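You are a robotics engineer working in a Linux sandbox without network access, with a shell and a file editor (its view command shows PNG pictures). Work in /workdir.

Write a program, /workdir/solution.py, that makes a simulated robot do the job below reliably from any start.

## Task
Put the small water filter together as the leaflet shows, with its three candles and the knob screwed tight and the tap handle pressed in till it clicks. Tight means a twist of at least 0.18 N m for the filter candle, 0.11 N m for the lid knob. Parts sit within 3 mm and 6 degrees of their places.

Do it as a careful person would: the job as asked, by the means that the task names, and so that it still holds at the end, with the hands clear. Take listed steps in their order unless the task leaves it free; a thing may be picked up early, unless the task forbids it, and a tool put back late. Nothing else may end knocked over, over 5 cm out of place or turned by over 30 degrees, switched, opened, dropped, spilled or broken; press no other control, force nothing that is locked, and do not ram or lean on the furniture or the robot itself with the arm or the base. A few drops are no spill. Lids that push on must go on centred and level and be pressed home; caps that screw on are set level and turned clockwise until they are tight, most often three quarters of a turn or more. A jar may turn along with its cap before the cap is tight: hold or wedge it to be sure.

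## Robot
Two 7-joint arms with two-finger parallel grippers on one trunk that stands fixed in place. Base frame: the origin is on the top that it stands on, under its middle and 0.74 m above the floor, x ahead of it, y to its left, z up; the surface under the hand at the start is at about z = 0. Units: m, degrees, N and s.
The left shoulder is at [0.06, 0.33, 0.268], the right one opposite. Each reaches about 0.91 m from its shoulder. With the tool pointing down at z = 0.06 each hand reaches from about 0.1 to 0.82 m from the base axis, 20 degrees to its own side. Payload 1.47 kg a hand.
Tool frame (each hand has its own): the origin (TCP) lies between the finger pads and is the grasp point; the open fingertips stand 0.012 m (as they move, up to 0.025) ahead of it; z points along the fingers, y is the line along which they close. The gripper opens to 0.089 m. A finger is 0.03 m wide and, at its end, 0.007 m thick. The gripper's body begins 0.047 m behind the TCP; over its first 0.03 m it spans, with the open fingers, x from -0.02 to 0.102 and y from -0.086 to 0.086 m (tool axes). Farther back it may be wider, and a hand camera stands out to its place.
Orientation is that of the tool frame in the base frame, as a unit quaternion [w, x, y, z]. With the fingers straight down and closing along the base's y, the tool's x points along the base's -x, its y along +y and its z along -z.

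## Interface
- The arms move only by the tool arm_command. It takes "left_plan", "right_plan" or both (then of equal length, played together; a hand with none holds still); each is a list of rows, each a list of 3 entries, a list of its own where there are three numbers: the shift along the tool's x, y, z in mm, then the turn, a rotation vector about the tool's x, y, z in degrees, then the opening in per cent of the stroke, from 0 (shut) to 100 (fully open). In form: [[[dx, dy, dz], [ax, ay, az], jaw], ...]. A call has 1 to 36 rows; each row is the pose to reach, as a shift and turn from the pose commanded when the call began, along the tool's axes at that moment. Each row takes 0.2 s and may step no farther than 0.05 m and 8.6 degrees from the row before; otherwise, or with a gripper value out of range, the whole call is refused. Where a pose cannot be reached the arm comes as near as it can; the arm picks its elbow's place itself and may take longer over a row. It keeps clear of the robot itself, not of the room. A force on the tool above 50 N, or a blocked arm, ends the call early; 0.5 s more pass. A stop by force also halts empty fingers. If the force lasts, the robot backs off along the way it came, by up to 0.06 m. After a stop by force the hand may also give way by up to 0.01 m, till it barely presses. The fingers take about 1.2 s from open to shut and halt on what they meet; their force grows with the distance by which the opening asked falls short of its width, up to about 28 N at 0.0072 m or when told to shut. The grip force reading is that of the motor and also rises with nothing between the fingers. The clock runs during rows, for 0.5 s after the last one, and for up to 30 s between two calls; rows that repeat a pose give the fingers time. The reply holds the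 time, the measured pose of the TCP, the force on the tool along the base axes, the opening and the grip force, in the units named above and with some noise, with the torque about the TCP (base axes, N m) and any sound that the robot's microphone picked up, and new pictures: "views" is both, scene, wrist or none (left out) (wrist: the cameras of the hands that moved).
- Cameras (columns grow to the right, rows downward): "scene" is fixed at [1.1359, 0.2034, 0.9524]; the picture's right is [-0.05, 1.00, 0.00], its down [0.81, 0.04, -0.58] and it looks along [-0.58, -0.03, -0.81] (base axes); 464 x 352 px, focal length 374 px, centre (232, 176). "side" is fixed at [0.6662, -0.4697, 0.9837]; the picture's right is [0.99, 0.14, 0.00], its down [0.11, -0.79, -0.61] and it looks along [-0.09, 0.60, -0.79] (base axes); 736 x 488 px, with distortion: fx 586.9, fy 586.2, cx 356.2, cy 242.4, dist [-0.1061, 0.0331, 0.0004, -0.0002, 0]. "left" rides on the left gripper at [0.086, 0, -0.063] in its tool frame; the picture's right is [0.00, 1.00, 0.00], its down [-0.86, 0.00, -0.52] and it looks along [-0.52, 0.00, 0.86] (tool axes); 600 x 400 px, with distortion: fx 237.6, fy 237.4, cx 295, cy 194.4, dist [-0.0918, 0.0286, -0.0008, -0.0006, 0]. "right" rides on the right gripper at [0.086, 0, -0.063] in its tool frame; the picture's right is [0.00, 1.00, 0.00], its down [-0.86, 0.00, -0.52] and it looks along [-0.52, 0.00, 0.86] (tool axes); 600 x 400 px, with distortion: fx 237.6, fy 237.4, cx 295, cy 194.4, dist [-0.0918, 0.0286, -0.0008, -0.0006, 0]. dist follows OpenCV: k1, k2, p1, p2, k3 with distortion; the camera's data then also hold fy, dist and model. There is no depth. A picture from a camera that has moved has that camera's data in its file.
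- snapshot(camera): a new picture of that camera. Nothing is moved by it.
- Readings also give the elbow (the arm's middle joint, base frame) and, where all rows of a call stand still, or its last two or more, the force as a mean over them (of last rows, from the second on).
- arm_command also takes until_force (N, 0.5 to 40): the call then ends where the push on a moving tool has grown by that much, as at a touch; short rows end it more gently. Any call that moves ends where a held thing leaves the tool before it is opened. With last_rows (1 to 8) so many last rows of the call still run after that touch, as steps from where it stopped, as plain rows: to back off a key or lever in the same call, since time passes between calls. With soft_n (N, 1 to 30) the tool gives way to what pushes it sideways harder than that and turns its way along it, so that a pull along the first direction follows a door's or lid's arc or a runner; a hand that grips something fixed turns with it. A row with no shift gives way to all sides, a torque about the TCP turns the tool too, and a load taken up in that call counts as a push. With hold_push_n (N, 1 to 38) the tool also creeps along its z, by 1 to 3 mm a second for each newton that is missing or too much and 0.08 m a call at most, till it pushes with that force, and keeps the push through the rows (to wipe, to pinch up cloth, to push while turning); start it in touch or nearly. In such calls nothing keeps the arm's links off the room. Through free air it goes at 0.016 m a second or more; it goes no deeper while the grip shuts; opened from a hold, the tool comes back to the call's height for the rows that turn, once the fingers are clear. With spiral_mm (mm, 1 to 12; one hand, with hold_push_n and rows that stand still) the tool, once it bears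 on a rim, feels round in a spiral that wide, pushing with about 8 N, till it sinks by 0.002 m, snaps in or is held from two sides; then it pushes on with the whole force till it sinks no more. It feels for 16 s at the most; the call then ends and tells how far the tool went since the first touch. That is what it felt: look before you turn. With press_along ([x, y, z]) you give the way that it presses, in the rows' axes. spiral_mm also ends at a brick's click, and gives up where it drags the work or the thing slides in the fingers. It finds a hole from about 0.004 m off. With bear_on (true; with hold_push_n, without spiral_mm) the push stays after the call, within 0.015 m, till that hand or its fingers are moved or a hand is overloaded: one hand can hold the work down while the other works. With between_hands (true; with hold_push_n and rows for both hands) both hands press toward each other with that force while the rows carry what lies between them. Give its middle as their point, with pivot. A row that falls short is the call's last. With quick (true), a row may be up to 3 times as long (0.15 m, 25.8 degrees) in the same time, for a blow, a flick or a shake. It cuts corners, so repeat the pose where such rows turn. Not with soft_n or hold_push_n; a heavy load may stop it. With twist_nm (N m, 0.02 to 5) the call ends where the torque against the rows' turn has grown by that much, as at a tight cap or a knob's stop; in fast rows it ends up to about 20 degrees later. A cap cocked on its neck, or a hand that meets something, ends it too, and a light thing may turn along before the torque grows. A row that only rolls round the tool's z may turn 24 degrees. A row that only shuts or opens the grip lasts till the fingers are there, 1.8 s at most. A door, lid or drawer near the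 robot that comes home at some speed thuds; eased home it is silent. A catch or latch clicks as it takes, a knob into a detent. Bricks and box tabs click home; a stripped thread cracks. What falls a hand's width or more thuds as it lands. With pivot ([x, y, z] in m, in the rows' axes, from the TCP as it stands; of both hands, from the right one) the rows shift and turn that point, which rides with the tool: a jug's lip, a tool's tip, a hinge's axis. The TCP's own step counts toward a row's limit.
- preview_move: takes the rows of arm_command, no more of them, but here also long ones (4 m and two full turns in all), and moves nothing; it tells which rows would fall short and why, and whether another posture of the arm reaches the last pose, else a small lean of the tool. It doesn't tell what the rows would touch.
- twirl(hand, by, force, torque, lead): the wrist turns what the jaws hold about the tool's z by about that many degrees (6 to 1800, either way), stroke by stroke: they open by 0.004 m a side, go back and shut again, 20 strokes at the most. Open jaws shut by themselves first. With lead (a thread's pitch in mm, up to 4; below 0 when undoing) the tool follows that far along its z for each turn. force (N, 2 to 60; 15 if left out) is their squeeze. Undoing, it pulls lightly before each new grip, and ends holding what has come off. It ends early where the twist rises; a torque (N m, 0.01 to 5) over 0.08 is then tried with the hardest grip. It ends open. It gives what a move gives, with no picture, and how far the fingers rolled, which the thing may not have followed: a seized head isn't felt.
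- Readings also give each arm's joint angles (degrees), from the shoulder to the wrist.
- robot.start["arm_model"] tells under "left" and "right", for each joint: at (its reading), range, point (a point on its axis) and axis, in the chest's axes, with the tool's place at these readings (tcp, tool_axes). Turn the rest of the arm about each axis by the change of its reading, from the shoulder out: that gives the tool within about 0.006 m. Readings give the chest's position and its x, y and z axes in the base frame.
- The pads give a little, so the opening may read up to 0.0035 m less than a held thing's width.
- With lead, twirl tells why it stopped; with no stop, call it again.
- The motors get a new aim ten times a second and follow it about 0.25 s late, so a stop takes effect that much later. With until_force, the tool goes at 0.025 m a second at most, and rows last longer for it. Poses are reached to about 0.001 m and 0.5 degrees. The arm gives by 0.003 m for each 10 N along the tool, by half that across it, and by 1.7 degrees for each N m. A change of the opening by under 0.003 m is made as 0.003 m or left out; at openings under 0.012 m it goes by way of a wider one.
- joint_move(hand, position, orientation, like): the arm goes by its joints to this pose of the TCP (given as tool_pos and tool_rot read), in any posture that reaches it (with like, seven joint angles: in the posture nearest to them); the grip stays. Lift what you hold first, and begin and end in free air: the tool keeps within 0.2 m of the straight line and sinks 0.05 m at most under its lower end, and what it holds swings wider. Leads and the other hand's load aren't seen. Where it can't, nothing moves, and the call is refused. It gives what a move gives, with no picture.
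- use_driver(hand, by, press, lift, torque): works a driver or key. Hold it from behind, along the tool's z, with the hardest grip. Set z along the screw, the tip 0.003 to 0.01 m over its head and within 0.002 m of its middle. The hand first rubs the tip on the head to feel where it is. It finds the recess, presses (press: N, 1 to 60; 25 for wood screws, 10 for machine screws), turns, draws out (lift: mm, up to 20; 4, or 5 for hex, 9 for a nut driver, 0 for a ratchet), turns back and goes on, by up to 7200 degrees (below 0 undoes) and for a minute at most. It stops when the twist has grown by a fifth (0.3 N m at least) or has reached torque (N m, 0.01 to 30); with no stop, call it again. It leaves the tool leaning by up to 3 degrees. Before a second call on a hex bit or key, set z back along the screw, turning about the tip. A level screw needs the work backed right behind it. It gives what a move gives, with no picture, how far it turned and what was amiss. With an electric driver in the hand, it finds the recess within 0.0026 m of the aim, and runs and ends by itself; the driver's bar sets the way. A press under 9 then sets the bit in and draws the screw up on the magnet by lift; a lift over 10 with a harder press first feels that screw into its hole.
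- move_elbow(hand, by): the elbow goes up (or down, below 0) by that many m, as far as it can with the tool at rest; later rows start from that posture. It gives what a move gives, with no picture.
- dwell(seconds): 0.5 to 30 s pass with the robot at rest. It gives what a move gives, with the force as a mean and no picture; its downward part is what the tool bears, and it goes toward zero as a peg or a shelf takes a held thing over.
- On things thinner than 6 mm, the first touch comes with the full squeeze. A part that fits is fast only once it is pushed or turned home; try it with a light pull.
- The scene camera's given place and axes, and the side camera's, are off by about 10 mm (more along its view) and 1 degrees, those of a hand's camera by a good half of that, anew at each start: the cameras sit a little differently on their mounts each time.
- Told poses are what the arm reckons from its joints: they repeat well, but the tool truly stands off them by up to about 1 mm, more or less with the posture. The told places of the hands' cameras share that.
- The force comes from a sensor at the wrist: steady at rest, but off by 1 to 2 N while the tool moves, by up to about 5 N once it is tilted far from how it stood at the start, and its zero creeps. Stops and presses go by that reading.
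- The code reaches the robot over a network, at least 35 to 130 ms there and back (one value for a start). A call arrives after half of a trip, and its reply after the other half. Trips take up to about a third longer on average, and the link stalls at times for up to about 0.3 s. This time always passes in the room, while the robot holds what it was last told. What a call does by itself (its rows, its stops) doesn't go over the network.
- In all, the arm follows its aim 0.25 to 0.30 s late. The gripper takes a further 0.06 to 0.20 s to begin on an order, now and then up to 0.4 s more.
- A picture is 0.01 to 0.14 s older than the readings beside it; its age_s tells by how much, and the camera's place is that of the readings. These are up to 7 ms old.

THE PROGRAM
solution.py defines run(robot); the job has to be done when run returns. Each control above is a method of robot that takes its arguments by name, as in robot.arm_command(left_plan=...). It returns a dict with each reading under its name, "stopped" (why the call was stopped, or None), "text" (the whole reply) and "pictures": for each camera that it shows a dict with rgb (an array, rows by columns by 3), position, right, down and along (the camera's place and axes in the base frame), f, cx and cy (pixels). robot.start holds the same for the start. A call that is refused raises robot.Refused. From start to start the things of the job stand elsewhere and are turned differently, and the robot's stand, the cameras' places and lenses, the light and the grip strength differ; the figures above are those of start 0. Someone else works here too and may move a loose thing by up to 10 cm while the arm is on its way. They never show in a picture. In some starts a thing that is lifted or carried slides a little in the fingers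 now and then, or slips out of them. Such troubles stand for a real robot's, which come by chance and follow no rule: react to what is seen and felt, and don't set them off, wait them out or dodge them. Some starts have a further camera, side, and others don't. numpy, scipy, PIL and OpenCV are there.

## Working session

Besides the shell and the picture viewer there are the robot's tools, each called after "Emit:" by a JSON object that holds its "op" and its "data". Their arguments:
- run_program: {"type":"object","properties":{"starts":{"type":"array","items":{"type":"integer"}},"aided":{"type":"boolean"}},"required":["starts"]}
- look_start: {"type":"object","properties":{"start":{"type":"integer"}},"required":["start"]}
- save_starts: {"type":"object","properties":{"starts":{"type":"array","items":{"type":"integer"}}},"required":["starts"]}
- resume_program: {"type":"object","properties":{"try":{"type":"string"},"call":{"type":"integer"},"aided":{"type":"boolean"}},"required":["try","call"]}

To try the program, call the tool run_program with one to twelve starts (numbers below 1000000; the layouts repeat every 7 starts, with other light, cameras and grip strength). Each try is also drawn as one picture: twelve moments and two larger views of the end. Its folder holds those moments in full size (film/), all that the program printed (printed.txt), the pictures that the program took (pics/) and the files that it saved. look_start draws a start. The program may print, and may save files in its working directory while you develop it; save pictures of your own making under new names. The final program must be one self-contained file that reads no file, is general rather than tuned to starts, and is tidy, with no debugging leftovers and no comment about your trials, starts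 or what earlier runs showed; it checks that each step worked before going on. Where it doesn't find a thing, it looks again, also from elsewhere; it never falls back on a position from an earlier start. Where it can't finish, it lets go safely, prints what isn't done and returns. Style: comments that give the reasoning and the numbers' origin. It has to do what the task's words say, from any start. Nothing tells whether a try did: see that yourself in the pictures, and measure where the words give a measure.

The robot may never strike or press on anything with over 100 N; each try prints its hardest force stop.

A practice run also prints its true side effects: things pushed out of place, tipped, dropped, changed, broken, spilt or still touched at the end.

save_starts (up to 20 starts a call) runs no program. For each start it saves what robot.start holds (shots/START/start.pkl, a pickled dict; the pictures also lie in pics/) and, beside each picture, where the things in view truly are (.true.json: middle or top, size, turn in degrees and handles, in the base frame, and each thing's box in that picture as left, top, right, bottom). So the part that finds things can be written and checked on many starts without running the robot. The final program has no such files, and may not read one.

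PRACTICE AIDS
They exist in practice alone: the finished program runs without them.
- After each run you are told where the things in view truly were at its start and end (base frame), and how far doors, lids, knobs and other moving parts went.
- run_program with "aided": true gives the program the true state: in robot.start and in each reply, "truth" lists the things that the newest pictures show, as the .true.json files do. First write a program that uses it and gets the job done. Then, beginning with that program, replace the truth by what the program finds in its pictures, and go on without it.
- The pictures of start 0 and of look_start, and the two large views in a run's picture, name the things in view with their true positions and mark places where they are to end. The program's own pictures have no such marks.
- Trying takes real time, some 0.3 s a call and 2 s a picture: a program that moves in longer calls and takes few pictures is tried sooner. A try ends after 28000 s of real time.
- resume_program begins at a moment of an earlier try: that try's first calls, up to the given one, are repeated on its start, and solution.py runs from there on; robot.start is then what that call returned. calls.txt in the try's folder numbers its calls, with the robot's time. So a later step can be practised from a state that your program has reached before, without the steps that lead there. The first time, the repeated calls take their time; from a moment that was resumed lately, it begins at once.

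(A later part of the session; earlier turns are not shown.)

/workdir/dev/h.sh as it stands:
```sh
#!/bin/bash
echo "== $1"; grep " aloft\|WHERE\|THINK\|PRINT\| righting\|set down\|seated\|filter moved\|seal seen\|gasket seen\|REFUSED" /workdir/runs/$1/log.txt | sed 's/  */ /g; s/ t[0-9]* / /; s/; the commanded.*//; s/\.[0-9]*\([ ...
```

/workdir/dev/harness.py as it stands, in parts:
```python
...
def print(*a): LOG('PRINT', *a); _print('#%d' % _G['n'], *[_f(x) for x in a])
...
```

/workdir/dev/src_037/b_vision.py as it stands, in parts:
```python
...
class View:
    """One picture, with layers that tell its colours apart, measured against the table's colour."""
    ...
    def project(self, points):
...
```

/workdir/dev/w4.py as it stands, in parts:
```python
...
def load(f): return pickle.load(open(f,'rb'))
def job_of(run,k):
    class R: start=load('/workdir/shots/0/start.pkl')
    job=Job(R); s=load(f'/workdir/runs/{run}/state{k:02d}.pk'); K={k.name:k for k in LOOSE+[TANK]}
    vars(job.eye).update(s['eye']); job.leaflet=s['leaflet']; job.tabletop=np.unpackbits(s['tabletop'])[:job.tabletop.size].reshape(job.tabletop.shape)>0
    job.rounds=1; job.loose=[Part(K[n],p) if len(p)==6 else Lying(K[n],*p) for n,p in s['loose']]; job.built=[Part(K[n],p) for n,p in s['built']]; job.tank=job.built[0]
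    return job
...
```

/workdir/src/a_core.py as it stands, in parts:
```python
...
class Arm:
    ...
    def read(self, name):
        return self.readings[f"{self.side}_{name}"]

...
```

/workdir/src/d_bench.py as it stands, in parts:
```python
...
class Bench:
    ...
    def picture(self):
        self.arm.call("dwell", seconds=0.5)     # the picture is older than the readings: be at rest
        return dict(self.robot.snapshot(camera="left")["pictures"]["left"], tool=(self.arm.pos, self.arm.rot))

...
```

```bash
cd /workdir; sed -n 1,260p src/e_job.py
```

```text
# ---------------------------------------------------------------------------------------------
# The job, in the leaflet's order. Each part is placed, then fastened or checked.
# ---------------------------------------------------------------------------------------------

# The height of each part's foot in the finished filter.
SEAT = {HANDLE: 0.046, CARTRIDGE: 0.024, PLATE: 0.127, SEAL: 0.139, CANDLE: 0.147, GASKET: 0.139,
        CHAMBER: 0.148, STRAINER: 0.243, LID: 0.259, KNOB: 0.290}
STUD_TOP = 0.157
PITCH = 1.75 * MM       # of both threads
TRIES = 8               # at each step


class Thread:
    """start: the foot's height where the thread takes. tip, width: where the fingers turn the part.
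    torque: what it is tightened to."""

    def __init__(self, start, tip, width, torque):
        self.start, self.tip, self.width, self.torque = start * MM, tip * MM, width * MM, torque


THREADS = {CANDLE: Thread(152, 74, 24.2, 0.30), KNOB: Thread(294.5, 6.5, 33.5, 0.24)}


class Job(Bench):
    def __init__(self, robot):
        super().__init__(robot)
        self.placed = None      # the part that is on the filter but not yet fastened or checked
        self.turned = 0.0       # how far it has been screwed on
        self.doubts = 0         # how often it has not been seen there

    def parts(self, kind):
        return [part for part in self.built if part.kind is kind]

    def install(self, opening=None, z=None):
        self.placed = self.let_go(opening)
        self.placed.pose[Z] = z or SEAT[self.placed.kind]
        self.built.append(self.placed)

    def take_off(self, part, why):
        """The part lies badly on the filter: it counts as loose again, to be picked up from there."""
        self.built.remove(part)
        self.loose.append(part)
        self.placed = None
        raise Trouble(f"the {part.kind.name} {why}")

    def give_up(self):
        """The part that was thought to be placed is to be searched for."""
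        self.built.remove(self.placed)
        self.lost, self.placed = self.placed.kind, None

    def check(self, name, views, outline, pose, free, slack=4 * MM, period=None, least=0.5):
        found, share = measure(views, outline, pose, free, slack, period)
        LOG("check", name, round(share, 2), (found - pose)[:3] * 1000, found[3:])
        if share < least:
            raise Unseen(f"the {name} is not seen where it should be")
        return found

    def check_seated(self, part):
        """Measure a wide round part from two sides: it must lie level, at its height, over the one below."""
        kind, below = part.kind, [other for other in self.built[:-1] if other.kind.radius > 0.06][-1]
        views = self.look_twice(point(part.xy, part.top), kind.radius)
        pose = self.check(kind.name, views, kind.outline, part.pose, (X, Y, Z, YAW, TILT_X, TILT_Y),
                          (12 if self.lost else 4) * MM, kind.period, least=0.4)
        LOG("seated", (pose[:2] - below.xy) * 1000, (pose[Z] - SEAT[kind]) * 1000)
        if self.lost and pose[Z] - SEAT[kind] < -3.3 * MM:
            raise Unseen(f"the {kind.name} is not there, only the rim below it")
        part.pose = pose
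        if part.pose[Z] - SEAT[kind] > 2.5 * MM or norm(part.pose[TILT_X:]) > 2:
            self.take_off(part, "is not down in its seat")
        part.pose[[Z, TILT_X, TILT_Y]] = SEAT[kind], 0, 0

    def start(self):
        self.right.to_height(max(0.38, self.right.pos[2]))
        self.park()
        self.arm.to_height(max(0.35, self.arm.pos[2]))
        self.get_bearings()

    # --- The tap handle ---

    def measure_tank(self):
        tank = self.tank
        views = [self.look(point(tank.xy, tank.top), TANK.radius, tool_axes(tank.pose[YAW] + side)) for side in (-60, 60)]
        outline = TANK.outline + [HANDLE_IN_TAP if self.parts(HANDLE) else TAP]
        tank.pose = self.check("tank", views, outline, tank.pose, (X, Y, YAW), 6 * MM)

    def place_handle(self):
        self.measure_tank()
        along = self.tank.pose[YAW]
        view = self.look(point(self.tap, 0.062), 0.012, tool_axes(along))
        bore = self.check("tap", [view], [TAP], self.tank.pose, (X, Y))[:2] + self.tap - self.tank.xy
        self.fetch(HANDLE)
        self.sounds.clear()
        # It slides in freely until a millimetre short of home.
        yaw = min(along + np.array([90, 270]), key=lambda yaw: abs(wrap(yaw - self.yaw_for(self.arm.outward(bore)))))
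        self.lower(point(bore, SEAT[HANDLE] + MM), yaw, 0.015)
        self.install(self.grip.width + 0.007)
        self.arm.to_height(0.2)

    def click_handle(self, handle):
        """The tank tips over at about 12 N on the tap, so the left hand holds its far rim down."""
        arm, helper, along = self.left, self.right, self.tank.pose[YAW]
        view = self.look(point(handle.xy, handle.top), HANDLE.radius, tool_axes(along))
        handle.pose = self.check("tap handle", [view], HANDLE.outline, handle.pose, (X, Y, YAW), period=180)
        if abs(wrap(handle.pose[YAW] - along - 90, 180)) > 4:
            self.take_off(handle, "stands askew in the tap")
        rim = self.tank.xy - 0.0705 * unit(along)
        yaw = min(along + np.array([120, 180, 240]), key=lambda yaw: abs(wrap(yaw - arm.outward(rim))))
        self.go(point(rim, self.tank.top + fingertip(0) + 0.012), tool_axes(yaw), 0.0)
        if not arm.to_height(self.tank.top + fingertip(0) - 0.006, until_force=4):
            raise Trouble("the tank's rim was not felt")
        beside = helper.within_reach(point(handle.xy + 0.1 * unit(along), 0.3), tool_axes(along))
        try:
            helper.travel(beside, tool_axes(along))
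            helper.move(point(handle.xy, handle.top + 0.1), jaw=0.0)
            helper.to_height(handle.top + fingertip(0) + 0.02)
            helper.settle()
            if not helper.to_height(handle.top + fingertip(0) - 0.006, until_force=4):
                raise Trouble("the tap handle was not felt")
            arm.bear(14)    # only now, because a stop at a touch slackens both arms
            arm.bear(18)
            for force in (8, 14, 20, 25, 30, 34, 38, 41, 43):
                helper.bear(force)
                LOG("press", helper.pos * 1000, helper.force, arm.read("tool_pos"), arm.force, self.sounds)
                if any(word in sound for sound in self.sounds for word in ("snap", "click")):
                    break
            else:
                raise Trouble("the tap handle did not click")
        finally:
            helper.ease()
            helper.move(point(helper.pos, 0.2))
            helper.move(beside)
            self.park()
            arm.ease()
            arm.to_height(0.2)

    # --- The cartridge and the plate ---

    def place_cartridge(self):
        self.measure_tank()
        self.fetch(CARTRIDGE)
        self.lower(point(self.tank.xy, SEAT[CARTRIDGE]), self.yaw_for(self.tank.pose[YAW]), 0.011)
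        self.install(0.03)
        self.arm.to_height(0.2)

    def check_cartridge(self, part):
        """Its socket is 3.5 mm too wide, so it does not centre itself. Only its stem shows well."""
        views = self.look_twice(point(part.xy, self.tank.top), TANK.radius)
        self.tank.pose = self.check("tank", views, TANK.outline, self.tank.pose, (X, Y))
        part.pose = self.check("cartridge", views, [STEM], part.pose, (X, Y, Z), (24 if self.lost else 4) * MM, least=0.4)
        LOG("seated", (part.xy - self.tank.xy) * 1000, (part.pose[Z] - SEAT[CARTRIDGE]) * 1000)
        if part.pose[Z] - SEAT[CARTRIDGE] > 3 * MM or norm(part.xy - self.tank.xy) > 2.3 * MM:
            self.take_off(part, "is not in the middle of its socket")
        part.pose[Z] = SEAT[CARTRIDGE]

    def place_plate(self):
        self.measure_tank()
        self.fetch(PLATE)
        # One stud lies opposite the tap. Each candle will drag the plate about a degree clockwise.
        wanted = self.yaw_for(self.tank.pose[YAW])
        self.lower(point(self.tank.xy, SEAT[PLATE]), wanted + wrap(self.tank.pose[YAW] + 182 - wanted, 120), 0.008)
        self.install()

    # --- The seals ---

    def find_stud(self, index):
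        """Measure the plate again, and one of its studs from straight above. Returns its place and the tool's yaw."""
        plate, = self.parts(PLATE)
        direction = plate.pose[YAW] + 120 * index
        xy = plate.xy + STUD_OUT * MM * unit(direction)
        yaw = self.arm.outward(xy) + np.clip(wrap(direction - self.arm.outward(xy)), -150, 150)
        view = self.look(point(xy, STUD_TOP), 0.035, tool_axes(yaw))
        plate.pose = self.check("plate", [view], [PLATE.outline[0], PLATE.outline[1 + index]], plate.pose, (X, Y, YAW))
        xy = plate.xy + STUD_OUT * MM * unit(plate.pose[YAW] + 120 * index)
        return self.check("stud", [view], [STUD], [*xy, STUD_TOP, 0, 0, 0], (X, Y), 0)[:2], yaw

    def place_seal(self):
        arm = self.arm
        xy, yaw = self.find_stud(len(self.parts(SEAL)))
        self.fetch(SEAL)
        pos = self.hover(point(xy, STUD_TOP), self.yaw_for(yaw), 0.012)
        arm.move(pos - 0.004 * UP, until_force=4)
        LOG("seal", (arm.pos - pos) * 1000)
        self.install(z=STUD_TOP)
        self.placed.pose[:2] = xy

    def push_seal(self, seal):
        """The fingertips straddle the stud and push the seal down it."""
        arm, gap = self.arm, 0.016
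        home = SEAT[SEAL] + SEAL.height + fingertip(gap)
        self.go(point(seal.xy, STUD_TOP + 0.045), tool_axes(arm.yaw))
        arm.grip(gap)
        arm.settle()
        arm.to_height(home - 0.005, until_force=6)
        LOG("seal touched", (arm.pos - point(seal.xy, home)) * 1000)
        for _ in range(14):
            before = arm.pos[2]
            arm.bear(min(36, arm.force[2] + 9))
            LOG("seal pushed", (arm.pos - point(seal.xy, home)) * 1000, arm.force)
            if arm.force[2] > 18 and arm.pos[2] < home + 1.5 * MM and before - arm.pos[2] < 1.5 * MM:
                break
        arm.ease()
        short = arm.pos[2] - home
        arm.grip(gap + 0.006)
        arm.to_height(0.22)
        seal.pose[Z] = SEAT[SEAL] + max(0.0, short)
        view = self.look(point(seal.xy, STUD_TOP), 0.035, tool_axes(arm.yaw))
        red = view.sample("red", view.project(point(seal.xy, seal.top) + circle(11, 0, None).points)).mean()
        LOG("seal seen", float(red), short * 1000)
        if red < 0.6:
            self.give_up()
            raise Trouble("the seal is not on its stud")
        if short > 2 * MM:
            self.take_off(seal, "did not go down its stud")

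    # --- The candles and the knob ---

    def start_thread(self, xy, depth):
        """Set the held part `depth` deep on its stud and give it a sixth of a turn, so that it stays there.

        It may have slid in the fingers by as much as that depth, and the thread takes hold at once.
        So its foot is first felt on the stud's top, 6 mm off centre and away from its neighbours."""
        arm, thread, tool_yaw = self.arm, THREADS[self.held.kind], self.arm.outward(xy) + 30
        yaw, aside = self.yaw_for(tool_yaw), 0.006 * unit(tool_yaw + 90)
        aside *= math.copysign(1, aside @ (xy - self.tank.xy))
        pos = self.hover(point(xy + aside, thread.start + depth), yaw, 0.013)
        if not arm.move(pos - 0.004 * UP, until_force=3):
            raise Trouble("the stud was not felt")
        slid = max(0.0, arm.pos[2] - pos[2]) * arm.rot[2]
        LOG("gauged", (arm.pos - pos) * 1000)
        self.held_foot, self.load = self.held_foot - slid, self.load - slid
        arm.move(arm.pos + 0.005 * UP)
        pos, rot = self.carrying(point(xy, thread.start), yaw)
        arm.move(pos + (depth + 0.005) * UP, rot)
        arm.settle()
        self.feel_in(pos, depth / 2)
        try:
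            arm.bear(6)
            arm.roll(60, 6, arm.pos + arm.rot @ self.held_foot)
            LOG("started", arm.pos * 1000, arm.force, arm.moment)
            arm.ease()
        finally:
            self.install(self.grip.width + 0.008, thread.start)
            self.turned = 60

    def place_candle(self):
        xy, _ = self.find_stud(len(self.parts(CANDLE)))
        self.fetch(CANDLE)
        self.start_thread(xy, 0.005)

    def place_knob(self):
        self.fetch(KNOB)
        self.start_thread(self.parts(LID)[0].xy, 0.009)

    def screw(self, part):
        """Turn it home stroke by stroke. The hand presses down meanwhile, and so holds what lies
        below by friction: 25 N hold well over 0.5 N m."""
        arm, kind, thread = self.arm, part.kind, THREADS[part.kind]
        wide, outward = thread.width + 0.013, arm.outward(part.xy)
```

```bash
cd /workdir; sed -n 260,520p src/e_job.py; cat dev/harness.py
```

```text
        wide, outward = thread.width + 0.013, arm.outward(part.xy)
        view = self.look(point(part.xy, part.top), kind.radius, tool_axes(outward + 130))
        part.pose = self.check(kind.name, [view], kind.outline[-1:], part.pose, (X, Y, YAW), period=kind.period)
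        while self.turned < 1600:
            # The fingers come down on the flats of the candle's hexagon.
            yaw = outward + 130 + wrap(part.pose[YAW] + 30 - outward - 130, 60)
            pos = point(part.xy, thread.start - PITCH * self.turned / 360 + thread.tip + fingertip(thread.width))
            if arm.pos[2] > pos[2] + 0.01:
                self.go(pos + 0.03 * UP, tool_axes(yaw), wide)
            else:
                arm.roll(wrap(arm.yaw - outward) - (yaw - outward), 22)
            if arm.move(pos, tool_axes(yaw), until_force=4):
                raise Trouble(f"the fingers met the {kind.name}'s top")
            arm.grip(0.0)
            LOG("regrip", self.turned, arm.opening, arm.pos * 1000, arm.force, arm.moment)
            try:
                tight = self.stroke(thread)
            finally:
                self.turned += (yaw - arm.yaw + 10) % 360 - 10
                part.pose[YAW] = arm.yaw - 30
                arm.ease()
                arm.grip(wide)
            if tight:
                LOG("tight", self.turned)
                part.pose[Z] = SEAT[kind]
                return self.check_screwed(part)
        raise Trouble(f"the {kind.name} does not get tight")

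    def stroke(self, thread):
        """Both threads seat after three turns. Fast rows would run into the seat and kick the plate round."""
        arm = self.arm
        if not arm.holds(thread.width):
            raise Trouble("the fingers did not close on the part to be turned")
        slack = arm.moment[2]
        arm.bear(14)
        if self.turned < 960:
            seated = arm.roll(min(240, 1020 - self.turned), 16, twist_nm=0.12)
        else:
            arm.bear(17)
            seated = arm.roll(90, 2.5, twist_nm=0.08) or arm.roll(90, 2.5, twist_nm=0.08)
        LOG("stroke", seated, arm.pos * 1000, arm.force, arm.moment)
        if not seated:
            return False
        for force in (15, 24, 26):
            arm.bear(force)
        for _ in range(min(20, int(arm.roll_left / 2))):
            arm.roll(2, 2)
            LOG("tighten", arm.yaw, arm.force, arm.moment)
            if arm.moment[2] - slack > thread.torque:
                return True
        return False

    def check_screwed(self, part):
        """A cocked thread gets tight too, but with the part standing high: feel its top."""
        arm, top = self.arm, part.top + fingertip(0)
        arm.move(point(part.xy, top + 0.012))
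        arm.grip(0.0)
        arm.to_height(top - 0.004, until_force=4)
        LOG("top", (arm.pos[2] - top) * 1000)
        high = arm.pos[2] - top
        arm.to_height(top + 0.03)
        if abs(high) > 2.5 * MM:
            raise Trouble(f"the {part.kind.name} is tight but not at its height")

    def square_plate(self):
        """Measure how far the candles have dragged the plate round, and turn it back by one of them."""
        arm, (plate,), (handle,), candles = self.arm, self.parts(PLATE), self.parts(HANDLE), self.parts(CANDLE)
        view = self.look(point(handle.xy, handle.top), HANDLE.radius, tool_axes(self.tank.pose[YAW]))
        handle.pose = self.check("tap handle", [view], HANDLE.outline, handle.pose, (X, Y, YAW), 6 * MM)
        for tolerance in (2, 2.5, 3, 4):
            views = self.look_twice(point(plate.xy, candles[0].top), 0.05)
            for candle in candles:
                candle.pose = self.check("candle", views, CANDLE.outline[-1:], candle.pose, (X, Y, YAW), 6 * MM, 60)
            plate.pose[:2] = np.mean([candle.xy for candle in candles], axis=0)
            play = self.tank.xy - plate.xy      # beyond 1.3 mm the tank has gone along with the plate
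            self.tank.pose[:2] = plate.xy + play * 1.3 * MM / max(norm(play), 1.3 * MM)
            self.tank.pose[YAW] = bearing(handle.xy - self.tank.xy)
            off = np.mean([wrap(bearing(candle.xy - plate.xy) - self.tank.pose[YAW] - 180, 120) for candle in candles])
            plate.pose[YAW] += wrap(self.tank.pose[YAW] + 180 + off - plate.pose[YAW], 120)
            LOG("plate off", off, play * 1000)
            if abs(off) < tolerance:
                return
            candle, thread = candles[0], THREADS[CANDLE]
            yaw = arm.outward(candle.xy) + wrap(candle.pose[YAW] + 30 - arm.outward(candle.xy), 60)
            pos = point(candle.xy, SEAT[CANDLE] + thread.tip + fingertip(thread.width))
            self.go(pos + 0.03 * UP, tool_axes(yaw), thread.width + 0.013)
            arm.settle()
            arm.move(pos, until_force=4)
            arm.grip(0.0)
            arm.roll(off, 1, point(plate.xy, pos[2]))
            arm.grip(thread.width + 0.013)
        raise Trouble("the plate does not turn back to its place")

    # --- The gasket, the chamber, the strainer and the lid ---

    def place_gasket(self):
        """The fingers go down between two candles until the gripper's body is just over their tops."""
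        arm, (plate,) = self.arm, self.parts(PLATE)
        views = self.look_twice(point(plate.xy, STUD_TOP + 0.02), PLATE.radius)
        plate.pose = self.check("plate", views, PLATE.outline[:1], plate.pose, (X, Y))
        self.fetch(GASKET)
        side = 90 * np.sign(self.held_foot[1])
        yaw = min((plate.pose[YAW] + 60 + 120 * k - side for k in range(3)),
                  key=lambda yaw: abs(wrap(yaw - arm.outward(plate.xy))))
        pos = self.hover(point(plate.xy, STUD_TOP), self.yaw_for(yaw), 0.015)
        arm.move(pos - 0.01 * UP, until_force=3)
        LOG("gasket", (arm.pos - pos) * 1000)
        self.install(0.018)

    def check_gasket(self, gasket):
        plate, = self.parts(PLATE)
        views = self.look_twice(point(plate.xy, STUD_TOP + 0.02), PLATE.radius)
        plate.pose = self.check("plate", views, PLATE.outline[:1], plate.pose, (X, Y))
        # Should it have caught on the plate's rim, the chamber will push it down, and is measured in its turn.
        black = np.max([view.sample("black", view.project(point(plate.xy, 0) + circle(63, z, None).points))
                        for view in views for z in (148, 157, 165)], axis=0)
        LOG("gasket seen", float(black.mean()))
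        if black.mean() < 0.6:
            self.give_up()
            raise Trouble("the gasket is not seen round the candles")

    def place_on(self, kind, below, depth):
        """A part that is held by its wall goes on with the hand on its near side, where the arm reaches higher."""
        self.fetch(kind)
        foot = point(self.parts(below)[0].xy, SEAT[kind])
        self.lower(foot, self.yaw_for(self.arm.outward(foot) + math.copysign(60, self.held_foot[1])), depth)
        self.install()

    def true_up(self):
        """Each joint has a millimetre of play, and turning the knob takes it all up to one side.

        The jaws close on the knob over the tank's axis, which draws the lid back there."""
        arm, (lid,), thread = self.arm, self.parts(LID), THREADS[KNOB]
        pos = point(self.tank.xy, SEAT[KNOB] + thread.tip + fingertip(thread.width))
        for tolerance in (1.2, 1.5, 2, 2.5):
            views = self.look_twice(point(lid.xy, lid.top), LID.radius)
            lid.pose = self.check("lid", views, LID.outline, lid.pose, (X, Y))
            off = lid.xy - self.tank.xy
            LOG("lid off", off * 1000)
            if norm(off) < tolerance * MM:
                return
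            yaw = arm.outward(pos) + wrap(bearing(off) + 90 - arm.outward(pos), 180)
            self.go(pos + 0.022 * UP, tool_axes(yaw), thread.width + 0.018)
            arm.settle()
            if arm.move(pos, until_force=4):
                raise Trouble("the fingers met the knob's top")
            arm.settle()
            arm.grip(0.0)
            arm.grip(thread.width + 0.018)
        raise Trouble("the lid does not come over the tank's axis")

    # --- The whole ---

    def steps(self):
        def fitting(place, finish):
            def step():
                if self.placed is None:
                    place()
                finish(self.placed)
                self.placed, self.lost, self.turned, self.doubts = None, None, 0.0, 0
            return step

        return [("the first look round", self.start),
                ("the tap handle", fitting(self.place_handle, self.click_handle)),
                ("the cartridge", fitting(self.place_cartridge, self.check_cartridge)),
                ("the candle plate", fitting(self.place_plate, self.check_seated)),
                *[(f"seal {k}", fitting(self.place_seal, self.push_seal)) for k in (1, 2, 3)],
                *[(f"candle {k}", fitting(self.place_candle, self.screw)) for k in (1, 2, 3)],
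                ("the plate's turn", self.square_plate),
                ("the gasket", fitting(self.place_gasket, self.check_gasket)),
                ("the chamber", fitting(lambda: self.place_on(CHAMBER, PLATE, 0.009), self.check_seated)),
                ("the strainer", fitting(lambda: self.place_on(STRAINER, CHAMBER, 0.02), self.check_seated)),
                ("the lid", fitting(lambda: self.place_on(LID, STRAINER, 0.009), self.check_seated)),
                ("the knob", fitting(self.place_knob, self.screw)),
                ("the truing of the stack", self.true_up)]

    def search_filter(self, kind):
        """A lost part that is not on the table has dropped onto the filter, most likely into its own place.

        A grey one shows only by its edges: it is taken to be in its place, and the step's check will tell."""
        xy, yaw = self.top.xy, self.tank.pose[YAW] + 180
        if kind is HANDLE:
            xy, yaw = self.tap, yaw + 90
        elif kind in (SEAL, CANDLE):
            xy = xy + STUD_OUT * MM * unit(self.top.pose[YAW] + 120 * len(self.parts(kind)))
        if SHAPES[kind].colour != "grey":
            middle, high = xy if kind is HANDLE else self.tank.xy, max(part.top for part in self.built) + kind.height
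            views = self.look_all_round(point(middle, high - 0.02), 0.07)
            like, found = find_aloft(views, kind, middle, (SEAT[kind] - 0.02, high + 0.03), self.parts(kind))
            if like < 0.3:
                raise Trouble(f"the {kind.name} is neither on the table nor on the filter")
            askew = found.tilt > (40 if kind is SEAL else 12)       # pressing it down its stud sets a seal level
            if askew or norm(found.xy - xy) > 0.006 or found.foot[2] > SEAT[kind] + 0.024:
                self.loose.append(found)
                self.relocate(found)
                return
        self.placed = Part(kind, [*xy, THREADS[kind].start if kind in THREADS else SEAT[kind], yaw, 0, 0])
        self.built.append(self.placed)

    def recover(self, trouble):
        """Empty the hand and find everything anew. If a placed part is not seen, the filter may have been moved,
        so it is given up only the second time."""
        SNAP("trouble")
        self.free_hand()
        if isinstance(trouble, Unseen) and self.placed:
            self.doubts += 1
            if self.doubts % 2 == 0:
                self.give_up()
        if self.tank is not None and self.lost in self.look_round():
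            self.search_filter(self.lost)

    def attempt(self, name, step):
        """Whether the step got done."""
        trouble = None
        for _ in range(TRIES):
            try:
                if trouble:
                    self.recover(trouble)
                step()
                return True
            except (Trouble, self.robot.Refused) as error:
                trouble = error
                print(f"{name}: {trouble}")
        return False

    def put_down_here(self):
        """The last resort for a part that finds no place: straight down until it is borne."""
        if self.held is not None:
            self.arm.move(point(self.arm.pos, lowest(self.arm.rot, self.grip.opening)), self.arm.rot, until_force=3)
            self.let_go()
        self.rise()

    def clear_hands(self):
        for way in (self.free_hand, self.put_down_here):
            try:
                return way()
            except (Trouble, self.robot.Refused) as trouble:
                print(f"clearing the hands: {trouble}")


def run(robot):
    job = Job(robot)
    steps = job.steps()
    for number, (name, step) in enumerate(steps):
        if not job.attempt(name, step):
            print("Not done:", ", ".join(name for name, _ in steps[number:]))
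            break
    else:
        print("The filter is put together.")
    job.clear_hands()
    SNAP("end")


# ---- development harness (not part of the final program) ----
import pickle, os, glob, traceback, time as _time
np.set_printoptions(precision=1, suppress=True, linewidth=220)
_G = dict(n=0, step='', job=None, log=None, label='', t=0)
def _f(x):
    if isinstance(x, np.ndarray) and x.shape == (6,): return str(np.r_[x[:3] * 1000, x[3:]])
    if isinstance(x, np.ndarray) and x.size and abs(x).max() < 1: return np.array2string(x, precision=2)
    if isinstance(x, float): return '%.4g' % x
    if isinstance(x, str): return x.replace('the force on the tool changed by as much as was asked', 'UF').split('; the commanded')[0][:150]
    return str(x)
def LOG(*a):
    _G['log'].write('#%d t%.0f ' % (_G['n'], _G['t']) + ' '.join(_f(x) for x in a) + '\n'); _G['log'].flush()
_print = print
def print(*a): LOG('PRINT', *a); _print('#%d' % _G['n'], *[_f(x) for x in a])
def SNAP(label):
    if 'truth' not in _G['job'].robot.start and label not in ('trouble', 'end'): return
    _G['label'] = label; job = _G['job']; job.view()
def MARK(job, number, name):
    _G['step'] = '%02d' % number; LOG('=====', number, name)
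    P = lambda p: (p.kind.name, p.pose.copy() if isinstance(p, Part) else (p.middle, p.heading, p.tilt))
    pickle.dump(dict(n=_G['n'], number=number, eye=dict(vars(job.eye)), leaflet=job.leaflet, tabletop=np.packbits(job.tabletop), loose=[P(p) for p in job.loose], built=[P(p) for p in job.built], jaw=(job.arm.jaw, job.right.jaw)), open('state%02d.pk' % number, 'wb'))
def RESUME(job):
    _G['job'] = job
    if not FROM: return 0
    s = pickle.load(open('/workdir/runs/%s/state%02d.pk' % FROM, 'rb')); K = {k.name: k for k in LOOSE + [TANK]}
    vars(job.eye).update(s['eye']); job.leaflet = s['leaflet']; job.tabletop = np.unpackbits(s['tabletop'])[:job.tabletop.size].reshape(job.tabletop.shape) > 0; _G['n'] = s['n']
    job.rounds = 1; job.loose = [Part(K[n], p) if len(p) == 6 else Lying(K[n], *p) for n, p in s['loose']]; job.built = [Part(K[n], p) for n, p in s['built']]; job.tank = job.built[0]
    job.arm.call('dwell', seconds=.5); job.arm.jaw, job.right.jaw = s['jaw']
    for a in (job.arm, job.right): a.goal = (a.pos, a.rot)
    return FROM[1]
_attempt = Job.attempt
def _marked(job, name, step):
    number = [n for n, _ in job.steps()].index(name)
    if number == 0: _G['first'] = RESUME(job)
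    if number < _G['first']: return True
    MARK(job, number, name); return _attempt(job, name, step)
Job.attempt = _marked
class _Proxy:
    def __init__(s, r): s._r = r; s.start = r.start; s.Refused = r.Refused; s.last = {}
    def __getattr__(s, name):
        def call(**kw):
            try: o = getattr(s._r, name)(**kw)
            except s._r.Refused as e: LOG('REFUSED', name, str(e)); raise
            _G['n'] += 1; _G['t'] = o.get('time_s', _G['t']); job = _G['job']
            if name == 'snapshot':
                f = '%04d_%s%s' % (_G['n'], _G['step'], _G['label'])
                held = job.held and (job.held.kind.name, job.held_foot, job.held_axes)
                pickle.dump(dict(pic=dict(o['pictures'][kw['camera']], tool=(job.arm.pos, job.arm.rot)), truth=o.get('truth'), state=dict(s.last), eye=dict(vars(job.eye)), held=held), open(f + '.pkl', 'wb'))
                if _G['label'] and held and o.get('truth'):
                    T = [t for t in o['truth'] if t['name'].endswith({'candle': 'filter candle', 'lid': 'filter lid'}.get(held[0], held[0]))]
                    want = job.arm.pos + job.arm.rot @ (held[1] + held[2] @ (UP * job.held.kind.height / 2))
                    if T:
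                        t = min(T, key=lambda t: norm(t['centre'] - want)); LOG('   TRUTH', _G['label'], held[0], 'off', (t['centre'] - want) * 1000, 'tool', job.arm.rot.T @ (t['centre'] - want) * 1000, 'tilt', t['tilt'], 'yaw', t['yaw'])
                _G['label'] = ''
            else:
                s.last.update({k: v for k, v in o.items() if k not in ('pictures', 'text', 'truth')})
                h = 'right' if 'right_plan' in kw or kw.get('hand') == 'right' else 'left'
                _G['calls'].write('#%d t%.1f %s %s %s %s o%.1f g%s F%s M%s j7 %s %s %s\n' % (_G['n'], _G['t'], name, h[0], {k: v for k, v in kw.items() if k in ('until_force', 'hold_push_n', 'twist_nm', 'spiral_mm')} or '', np.array(o[h + '_tool_pos']) * 1000, o[h + '_opening'] * 1000, o[h + '_grasp_force'], o[h + '_force'], o[h + '_moment'], o[h + '_joint angles'][6], _f(o['stopped'] or ''), o.get('heard') or '')); _G['calls'].flush()
                if o.get('heard'): LOG('heard', o['heard'])
            return o
        return call
_run = run
def run(robot):
    _G['log'] = open('log.txt', 'w'); _G['calls'] = open('moves.txt', 'w'); t = _time.time()
    try: _run(_Proxy(robot))
    except Exception: LOG(traceback.format_exc().replace('\n', '\n ')[-1500:].encode()); _print('EXC', traceback.format_exc()[-500:])
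    _print('end at', _G['n'], _G['t'], 'real', round(_time.time() - t))
```

```bash
cd /workdir; dev/h.sh 042_start43 60; dev/h.sh 042_start46 60; cat dev/drop5.py; cat dev/w4.py; cat dev/lostnow.py; cat dev/ed.py; tail -5 solution.py
```

```text
== 042_start43
#0 PRINT plan [0, 1, 2, 3]
#102 PRINT the tap handle: own drop of the handle from 55
#139 WHERE handle [131 20 11 ] tilt 110 yaw -53
#176 righting left [523 77 29] lean 15 False [ 24 32 0 106 16 49 48] 14 38
#186 set down [517 -93 29] [38 44 0 87 20 49 76]
#219 righting left [515 -96 26] lean 0 False [ 43 43 0 87 0 48 -85] 44 38
#229 set down [ 478 -115 27 ] [46 41 0 91 -0 46 -6]
#263 righting right [ 485 -124 25] lean 66 41 [ 2 48 0 95 49 87 -152] 28 38
#274 set down [ 491 -108 34] [18 47 0 82 17 87 20]
#332 PRINT the tap handle: own drop of the handle from 30
#369 WHERE handle [107 -49 65 ] tilt 0 yaw -124
#388 aloft handle 773 0 [504 11 66] [-215 4 ]
#393 PRINT the tap handle: the handle stands askew in the tap
#431 WHERE handle [107 -49 65 ] tilt 0 yaw -124
#440 PRINT the tap handle: the tank is not seen where it should be
#477 WHERE handle [107 -49 65 ] tilt 0 yaw -124
#486 PRINT the tap handle: the tank is not seen where it should be
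#523 WHERE handle [107 -49 65 ] tilt 0 yaw -124
#532 PRINT the tap handle: the tank is not seen where it should be
#569 WHERE handle [107 -49 65 ] tilt 0 yaw -124
#578 PRINT the tap handle: the tank is not seen where it should be
#615 WHERE handle [107 -49 65 ] tilt 0 yaw -124
#624 PRINT the tap handle: the tank is not seen where it should be
#624 PRINT Not done: the tap handle, the cartridge, the candle plate
== 042_start46
#0 PRINT plan [0, 3, 11, 12, 13, 14, 15]
#151 PRINT the candle plate: the plate does not go into its seat
#155 set down [534 375 43] [ -5 18 0 127 -0 34 2 ]
#259 seated [ 0 -0] -1.177
#300 gasket seen 1
#334 seated [-0 -1] -0.9551
#352 PRINT the strainer: own drop of the strainer from 67
#388 WHERE strainer [ 0 -1 255 ] tilt 0 yaw 66
#394 seated [0 0] -0.9219
#414 PRINT the lid: own drop of the lid from 76
#450 WHERE lid [ 0 -2 281 ] tilt 0 yaw -103
#456 seated [-0 -1 ] -2.204
#474 PRINT the knob: own drop of the knob from 55
#510 WHERE knob [ -6 -21 292 ] tilt 86 yaw 163
#522 aloft knob 910 0 [425 80 334] [-83 8]
#522 righting left [425 80 348] lean 0 False [ 34 -6 0 104 -0 82 -49] 25 33
#529 PRINT the knob: the fingers did not close on the knob as they should
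#567 WHERE knob [ -6 -21 292 ] tilt 86 yaw 163
#579 aloft knob 968 0 [421 84 343] [177 11]
#579 righting left [421 84 356] lean 0 False [ 34 -7 0 104 -0 83 -148] 33 33
#586 PRINT the knob: the fingers did not close on the knob as they should
#624 WHERE knob [ -6 -21 292 ] tilt 86 yaw 163
#636 aloft knob 958 0 [408 56 310 ] [ 81 -12]
#636 righting left [408 56 323] lean 0 False [ 38 -7 0 109 -0 77 99] 18 33
#643 PRINT the knob: the fingers did not close on the knob as they should
#682 WHERE knob [ -9 -18 292 ] tilt 86 yaw 139
#694 aloft knob 877 0 [405 73 315] [ 56 -33]
#694 righting left [402 68 329] lean 30 3 [ 53 -4 0 108 -28 87 -67] 11 33
#699 PRINT the knob: the fingers did not close on the knob as they should
#738 WHERE knob [-14 -14 292 ] tilt 92 yaw 147
#750 aloft knob 970 0 [422 85 344] [171 -18]
#750 righting left [425 85 357] lean 15 3 [ 30 5 0 88 5 100 21] 31 33
#757 PRINT the knob: the fingers did not close on the knob as they should
#795 WHERE knob [-14 -14 292 ] tilt 92 yaw 147
#807 aloft knob 910 0 [415 85 341] [ 16 -48]
#807 righting left [408 83 355] lean 30 18 [ 48 -22 0 125 -29 66 -106] 28 33
#814 PRINT the knob: the fingers did not close on the knob as they should
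#852 WHERE knob [-14 -14 292 ] tilt 92 yaw 147
#864 aloft knob 912 0 [403 82 315] [-179 190]
#864 righting left [397 80 338] lean 30 47 [ 50 -21 0 126 -30 67 -100] 19 33
#871 PRINT the knob: the fingers did not close on the knob as they should
#871 PRINT Not done: the knob

# own drops on the way down to the seat; each start runs a shortened list of steps
_hover = Job.hover
def _hover_and_drop(job, foot, yaw, height):
    arm, kind = job.arm, job.held.kind
    if job.todrop.get(kind, 0) <= 0 or kind in (SEAL, CANDLE) and job.rng.random() > .7: return _hover(job, foot, yaw, height)
    job.todrop[kind] -= 1; rng = job.rng; h = rng.uniform(*HEIGHTS)
    pos, rot = job.carrying(foot + point(rng.normal(0, .001, 2), 0), yaw)
    job.go(arm.within_reach(pos + (height + h) * UP, rot), rot); arm.grip(job.grip.width + .005); arm.call('dwell', seconds=1); arm.grip(0.)
    job.dropped = kind
    raise Trouble(f'own drop of the {kind.name} from {(height + h) * 1000:.0f}')
Job.hover = _hover_and_drop
_steps = Job.steps
def _short(job):
    if not hasattr(job, 'rng'):
        job.rng = np.random.default_rng(int(job.robot.start['left_tool_pos'][0] * 1e4 + job.robot.start['pictures']['left']['rgb'][::7, ::7].sum()) + SEED)
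        tank = [t for t in job.robot.start['truth'] if 'tank' in t['name']][0]['centre']; job.plan = PLANS[ORDER[int(np.argmin(np.linalg.norm(np.array([(443,85),(424,50),(418,39),(457,75),(446,65),(440,51),(396,16)]) - np.array(tank[:2]) * 1000, axis=1)))]]; job.todrop = dict(job.plan[1]); print('plan', job.plan[0])
        if not job.plan[2]:
            job.screw = lambda part: part.kind is KNOB and Job.screw(job, part); job.true_up = lambda: None
    return [s for n, s in enumerate(_steps(job)) if n in job.plan[0]]
Job.steps = _short
_look_round = Job.look_round
def _where(job):
    missing = _look_round(job); k = job.lost
    if k:
        rot = tool_axes(job.arm.outward(job.tank.xy)); job.go(job.overhead(point(job.tank.xy - .02 * unit(job.arm.outward(job.tank.xy)), .42), rot), rot); _G['label'] = 'where'; job.view()
        for t in pickle.load(open(sorted(glob.glob('*where.pkl'))[-1], 'rb'))['truth']:
            if t['name'].endswith({'candle': 'filter candle', 'lid': 'filter lid'}.get(k.name, k.name)):
                LOG('   WHERE', k.name, (np.array(t['centre']) - point(job.tank.xy, 0)) * 1000, 'tilt', t['tilt'], 'yaw', t['yaw'])
    return missing
Job.look_round = _where
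# offline: look_round + plans on a saved run
import sys,glob,pickle,time
exec(''.join(open(f'/workdir/src/{n}.py').read() for n in ('a_core','b_vision','c_parts','c2_fallen','d_bench','e_job')))
np.set_printoptions(precision=1,suppress=True,linewidth=200)
def LOG(*a): print('  ',*a)
def load(f): return pickle.load(open(f,'rb'))
def job_of(run,k):
    class R: start=load('/workdir/shots/0/start.pkl')
    job=Job(R); s=load(f'/workdir/runs/{run}/state{k:02d}.pk'); K={k.name:k for k in LOOSE+[TANK]}
    vars(job.eye).update(s['eye']); job.leaflet=s['leaflet']; job.tabletop=np.unpackbits(s['tabletop'])[:job.tabletop.size].reshape(job.tabletop.shape)>0
    job.rounds=1; job.loose=[Part(K[n],p) if len(p)==6 else Lying(K[n],*p) for n,p in s['loose']]; job.built=[Part(K[n],p) for n,p in s['built']]; job.tank=job.built[0]
    return job
if __name__=='__main__':
  for run in sys.argv[1:]:
    job=job_of(run,2); t=time.time()
    job.find_things(Survey([View(load(f)['pic'],job.eye) for f in sorted(glob.glob(f'/workdir/runs/{run}/*_02.pkl'))])); print(run,'time',time.time()-t)
    for p in list(job.loose):
        if isinstance(p,Lying) and p.tilt>15:
            t=time.time()
            try: g,seq=job.plan_righting(p)
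            except Trouble as e: print(e); continue
            L=lambda r: round(math.degrees(math.acos(-r[2,2])))*(1 if r[2,0]>0 else -1)
            print(p.kind.name,round(p.tilt),round(p.heading),g.pos*1000,'lean',L(g.rot),g.then is not None and L(g.then),job.arm.posture(g.pos,g.rot).angles,round(job.margin(g.pos,g.rot,g.grip.opening,job.beneath(p))*1000,1),round(g.grip.width*1000),[(L(q.rot),L(q.then)) for q in seq],round(time.time()-t,1))
    print([(round(v*1000),np.round(xy*1000).tolist()) for v,xy in job.free_spots()])

# resume right after a loss: the first call of fetch only pretends that the part has just left the fingers
_steps0 = Job.steps
def _lost_steps(job):
    def first(step):
        def run_():
            if not getattr(job, 'pretended', False):
                job.pretended = True; p = [p for p in job.loose if p.kind is LOSTKIND][0]; job.loose.remove(p); job.held, job.grip = p, LOSTKIND.grips[0]; job.arm.jaw = 0; job.held_foot, job.held_axes = np.zeros(3), np.eye(3)
                raise Trouble('lost (resumed)')
            step()
        return run_
    return [(n, first(s)) for n, s in _steps0(job)][:LAST + 1]
Job.steps = _lost_steps
def edit(p, pairs):
    p='/workdir/src/'+p+'.py'; s=open(p).read()
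    for a,b in pairs:
        assert s.count(a)==1,(p,s.count(a),a)
        s=s.replace(a,b)
    open(p,'w').write(s)
                LOG('   WHERE', k.name, (np.array(t['centre']) - point(job.tank.xy, 0)) * 1000, 'tilt', t['tilt'], 'yaw', t['yaw'])
    return missing
Job.look_round = _where
SEED=2; HEIGHTS=(0.0,0.11); ORDER=[0,0,1,1,2,2,2]
PLANS=[([0,1,2,3],{HANDLE:2,CARTRIDGE:2},True), ([0,3,4,5,6,7],{SEAL:3,CANDLE:1},False), ([0,3,11,12,13,14,15],{STRAINER:1,LID:1,KNOB:2},False)]
```

```bash
cd /workdir; ls runs/042_start46 | sed -n 1,200p | grep -E '^05[01][0-9]|^052' ; cat > dev/x6.py <<'E'
exec(open('/workdir/dev/w4.py').read().split("if __name__")[0])
job=job_of('042_start46',15)
fs=[f for f in sorted(glob.glob('/workdir/runs/042_start46/05*_15.pkl')) if 511<=int(f.split('/')[-1][:4])<=522]
print(fs)
views=[View(load(f)['pic'],job.eye) for f in fs]
rows=[]
for v in views:
    c=v.project(np.array([.409,.070,.292])).astype(int); print(c)
    crop=lambda a: cv2.resize(cv2.getRectSubPix(a.astype(np.float32),(140,140),(float(c[0]),float(c[1]))),None,fx=2,fy=2,interpolation=cv2.INTER_NEAREST)
    rows.append(np.hstack([crop(v.picture['rgb'])]+[np.dstack([crop(v.layers[l]*255)]*3) for l in ('black','dull','pale')]))
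cv2.imwrite('/workdir/tmp/k.png',np.vstack(rows)[...,::-1])
E
python3 dev/x6.py; grep -n -B12 -A3 "does not go into" runs/042_start46/log.txt | cut -c1-200
```

```text
0501_06.pkl
0504_06.pkl
0507_06.pkl
0510_06where.pkl
0513_06.pkl
0516_06.pkl
0519_06.pkl
0522_06.pkl
23-#128 t184 touch stopped in row 1 (left hand): UF [-0.3  1.   9.8]
24-#129 t185 pushed [-0.3  0.9  9.5] [-0.1 -3.9  2.6] [-0.04  0.    0.02]
25-#132 t187 touch stopped in row 1 (left hand): UF [-0.7  1.1 10.4]
26-#134 t190 pushed [-0.7  1.3  9.4] [ 2.4 -4.1  3.6] [0.   0.06 0.02]
27-#137 t193 touch stopped in row 1 (left hand): UF [-1.4  0.1  9.8]
28-#138 t194 pushed [-1.3 -0.2  9.2] [3.8 0.9 2.5] [ 0.03 -0.04  0.  ]
29-#141 t196 touch stopped in row 1 (left hand): UF [-0.6 -1.2  8.9]
30-#142 t198 pushed [-0.7 -1.5  9. ] [-0.2  4.2  3.5] [ 0.19  0.03 -0.01]
31-#145 t200 touch stopped in row 1 (left hand): UF [ 0.8 -1.5  9. ]
32-#146 t202 pushed [ 1.1 -1.7  9.2] [-3.   2.5  3.6] [0.12 0.1  0.08]
33-#149 t205 touch stopped in row 1 (left hand): UF [1.2 0.  9.7]
34-#150 t206 pushed [ 1.6 -0.2  9.1] [-5.2 -0.4  3.2] [0.05 0.07 0.01]
35:#151 t207 PRINT the candle plate: the plate does not go into its seat
36-#153 t208    TRUTH trouble plate off [ 0.7  0.2 -9. ] tool [-0.4 -0.6  9. ] tilt 0 yaw 49
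37-#155 t211 set down [534.4 375.1  43.5] [ -5.4  18.7   0.  127.   -0.   34.3   2. ]
38-#163 t222    TRUTH down plate off [-0.2 -0.2 -8.7] tool [-0.2  0.2  8.7] tilt 0 yaw 154Traceback (most recent call last):
  File "/workdir/dev/x6.py", line 2, in <module>
    job=job_of('042_start46',15)
  File "<string>", line 9, in job_of
  File "<string>", line 6, in load
FileNotFoundError: [Errno 2] No such file or directory: '/workdir/runs/042_start46/state15.pk'
```

View /workdir/tmp/k.png

```text
The path /workdir/tmp/k.png does not exist. Please provide a valid path.
```

```bash
cd /workdir; sed -i "s/'042_start46',15/'042_start46',6/; s/05\*_15.pkl/05*_06.pkl/" dev/x6.py; python3 dev/x6.py
```

```text
['/workdir/runs/042_start46/0513_06.pkl', '/workdir/runs/042_start46/0516_06.pkl', '/workdir/runs/042_start46/0519_06.pkl', '/workdir/runs/042_start46/0522_06.pkl']
[165  97]
[197 115]
[187 143]
[155 126][ WARN:0@0.538] global loadsave.cpp:1063 imwrite_ Unsupported depth image for selected encoder is fallbacked to CV_8U.
```

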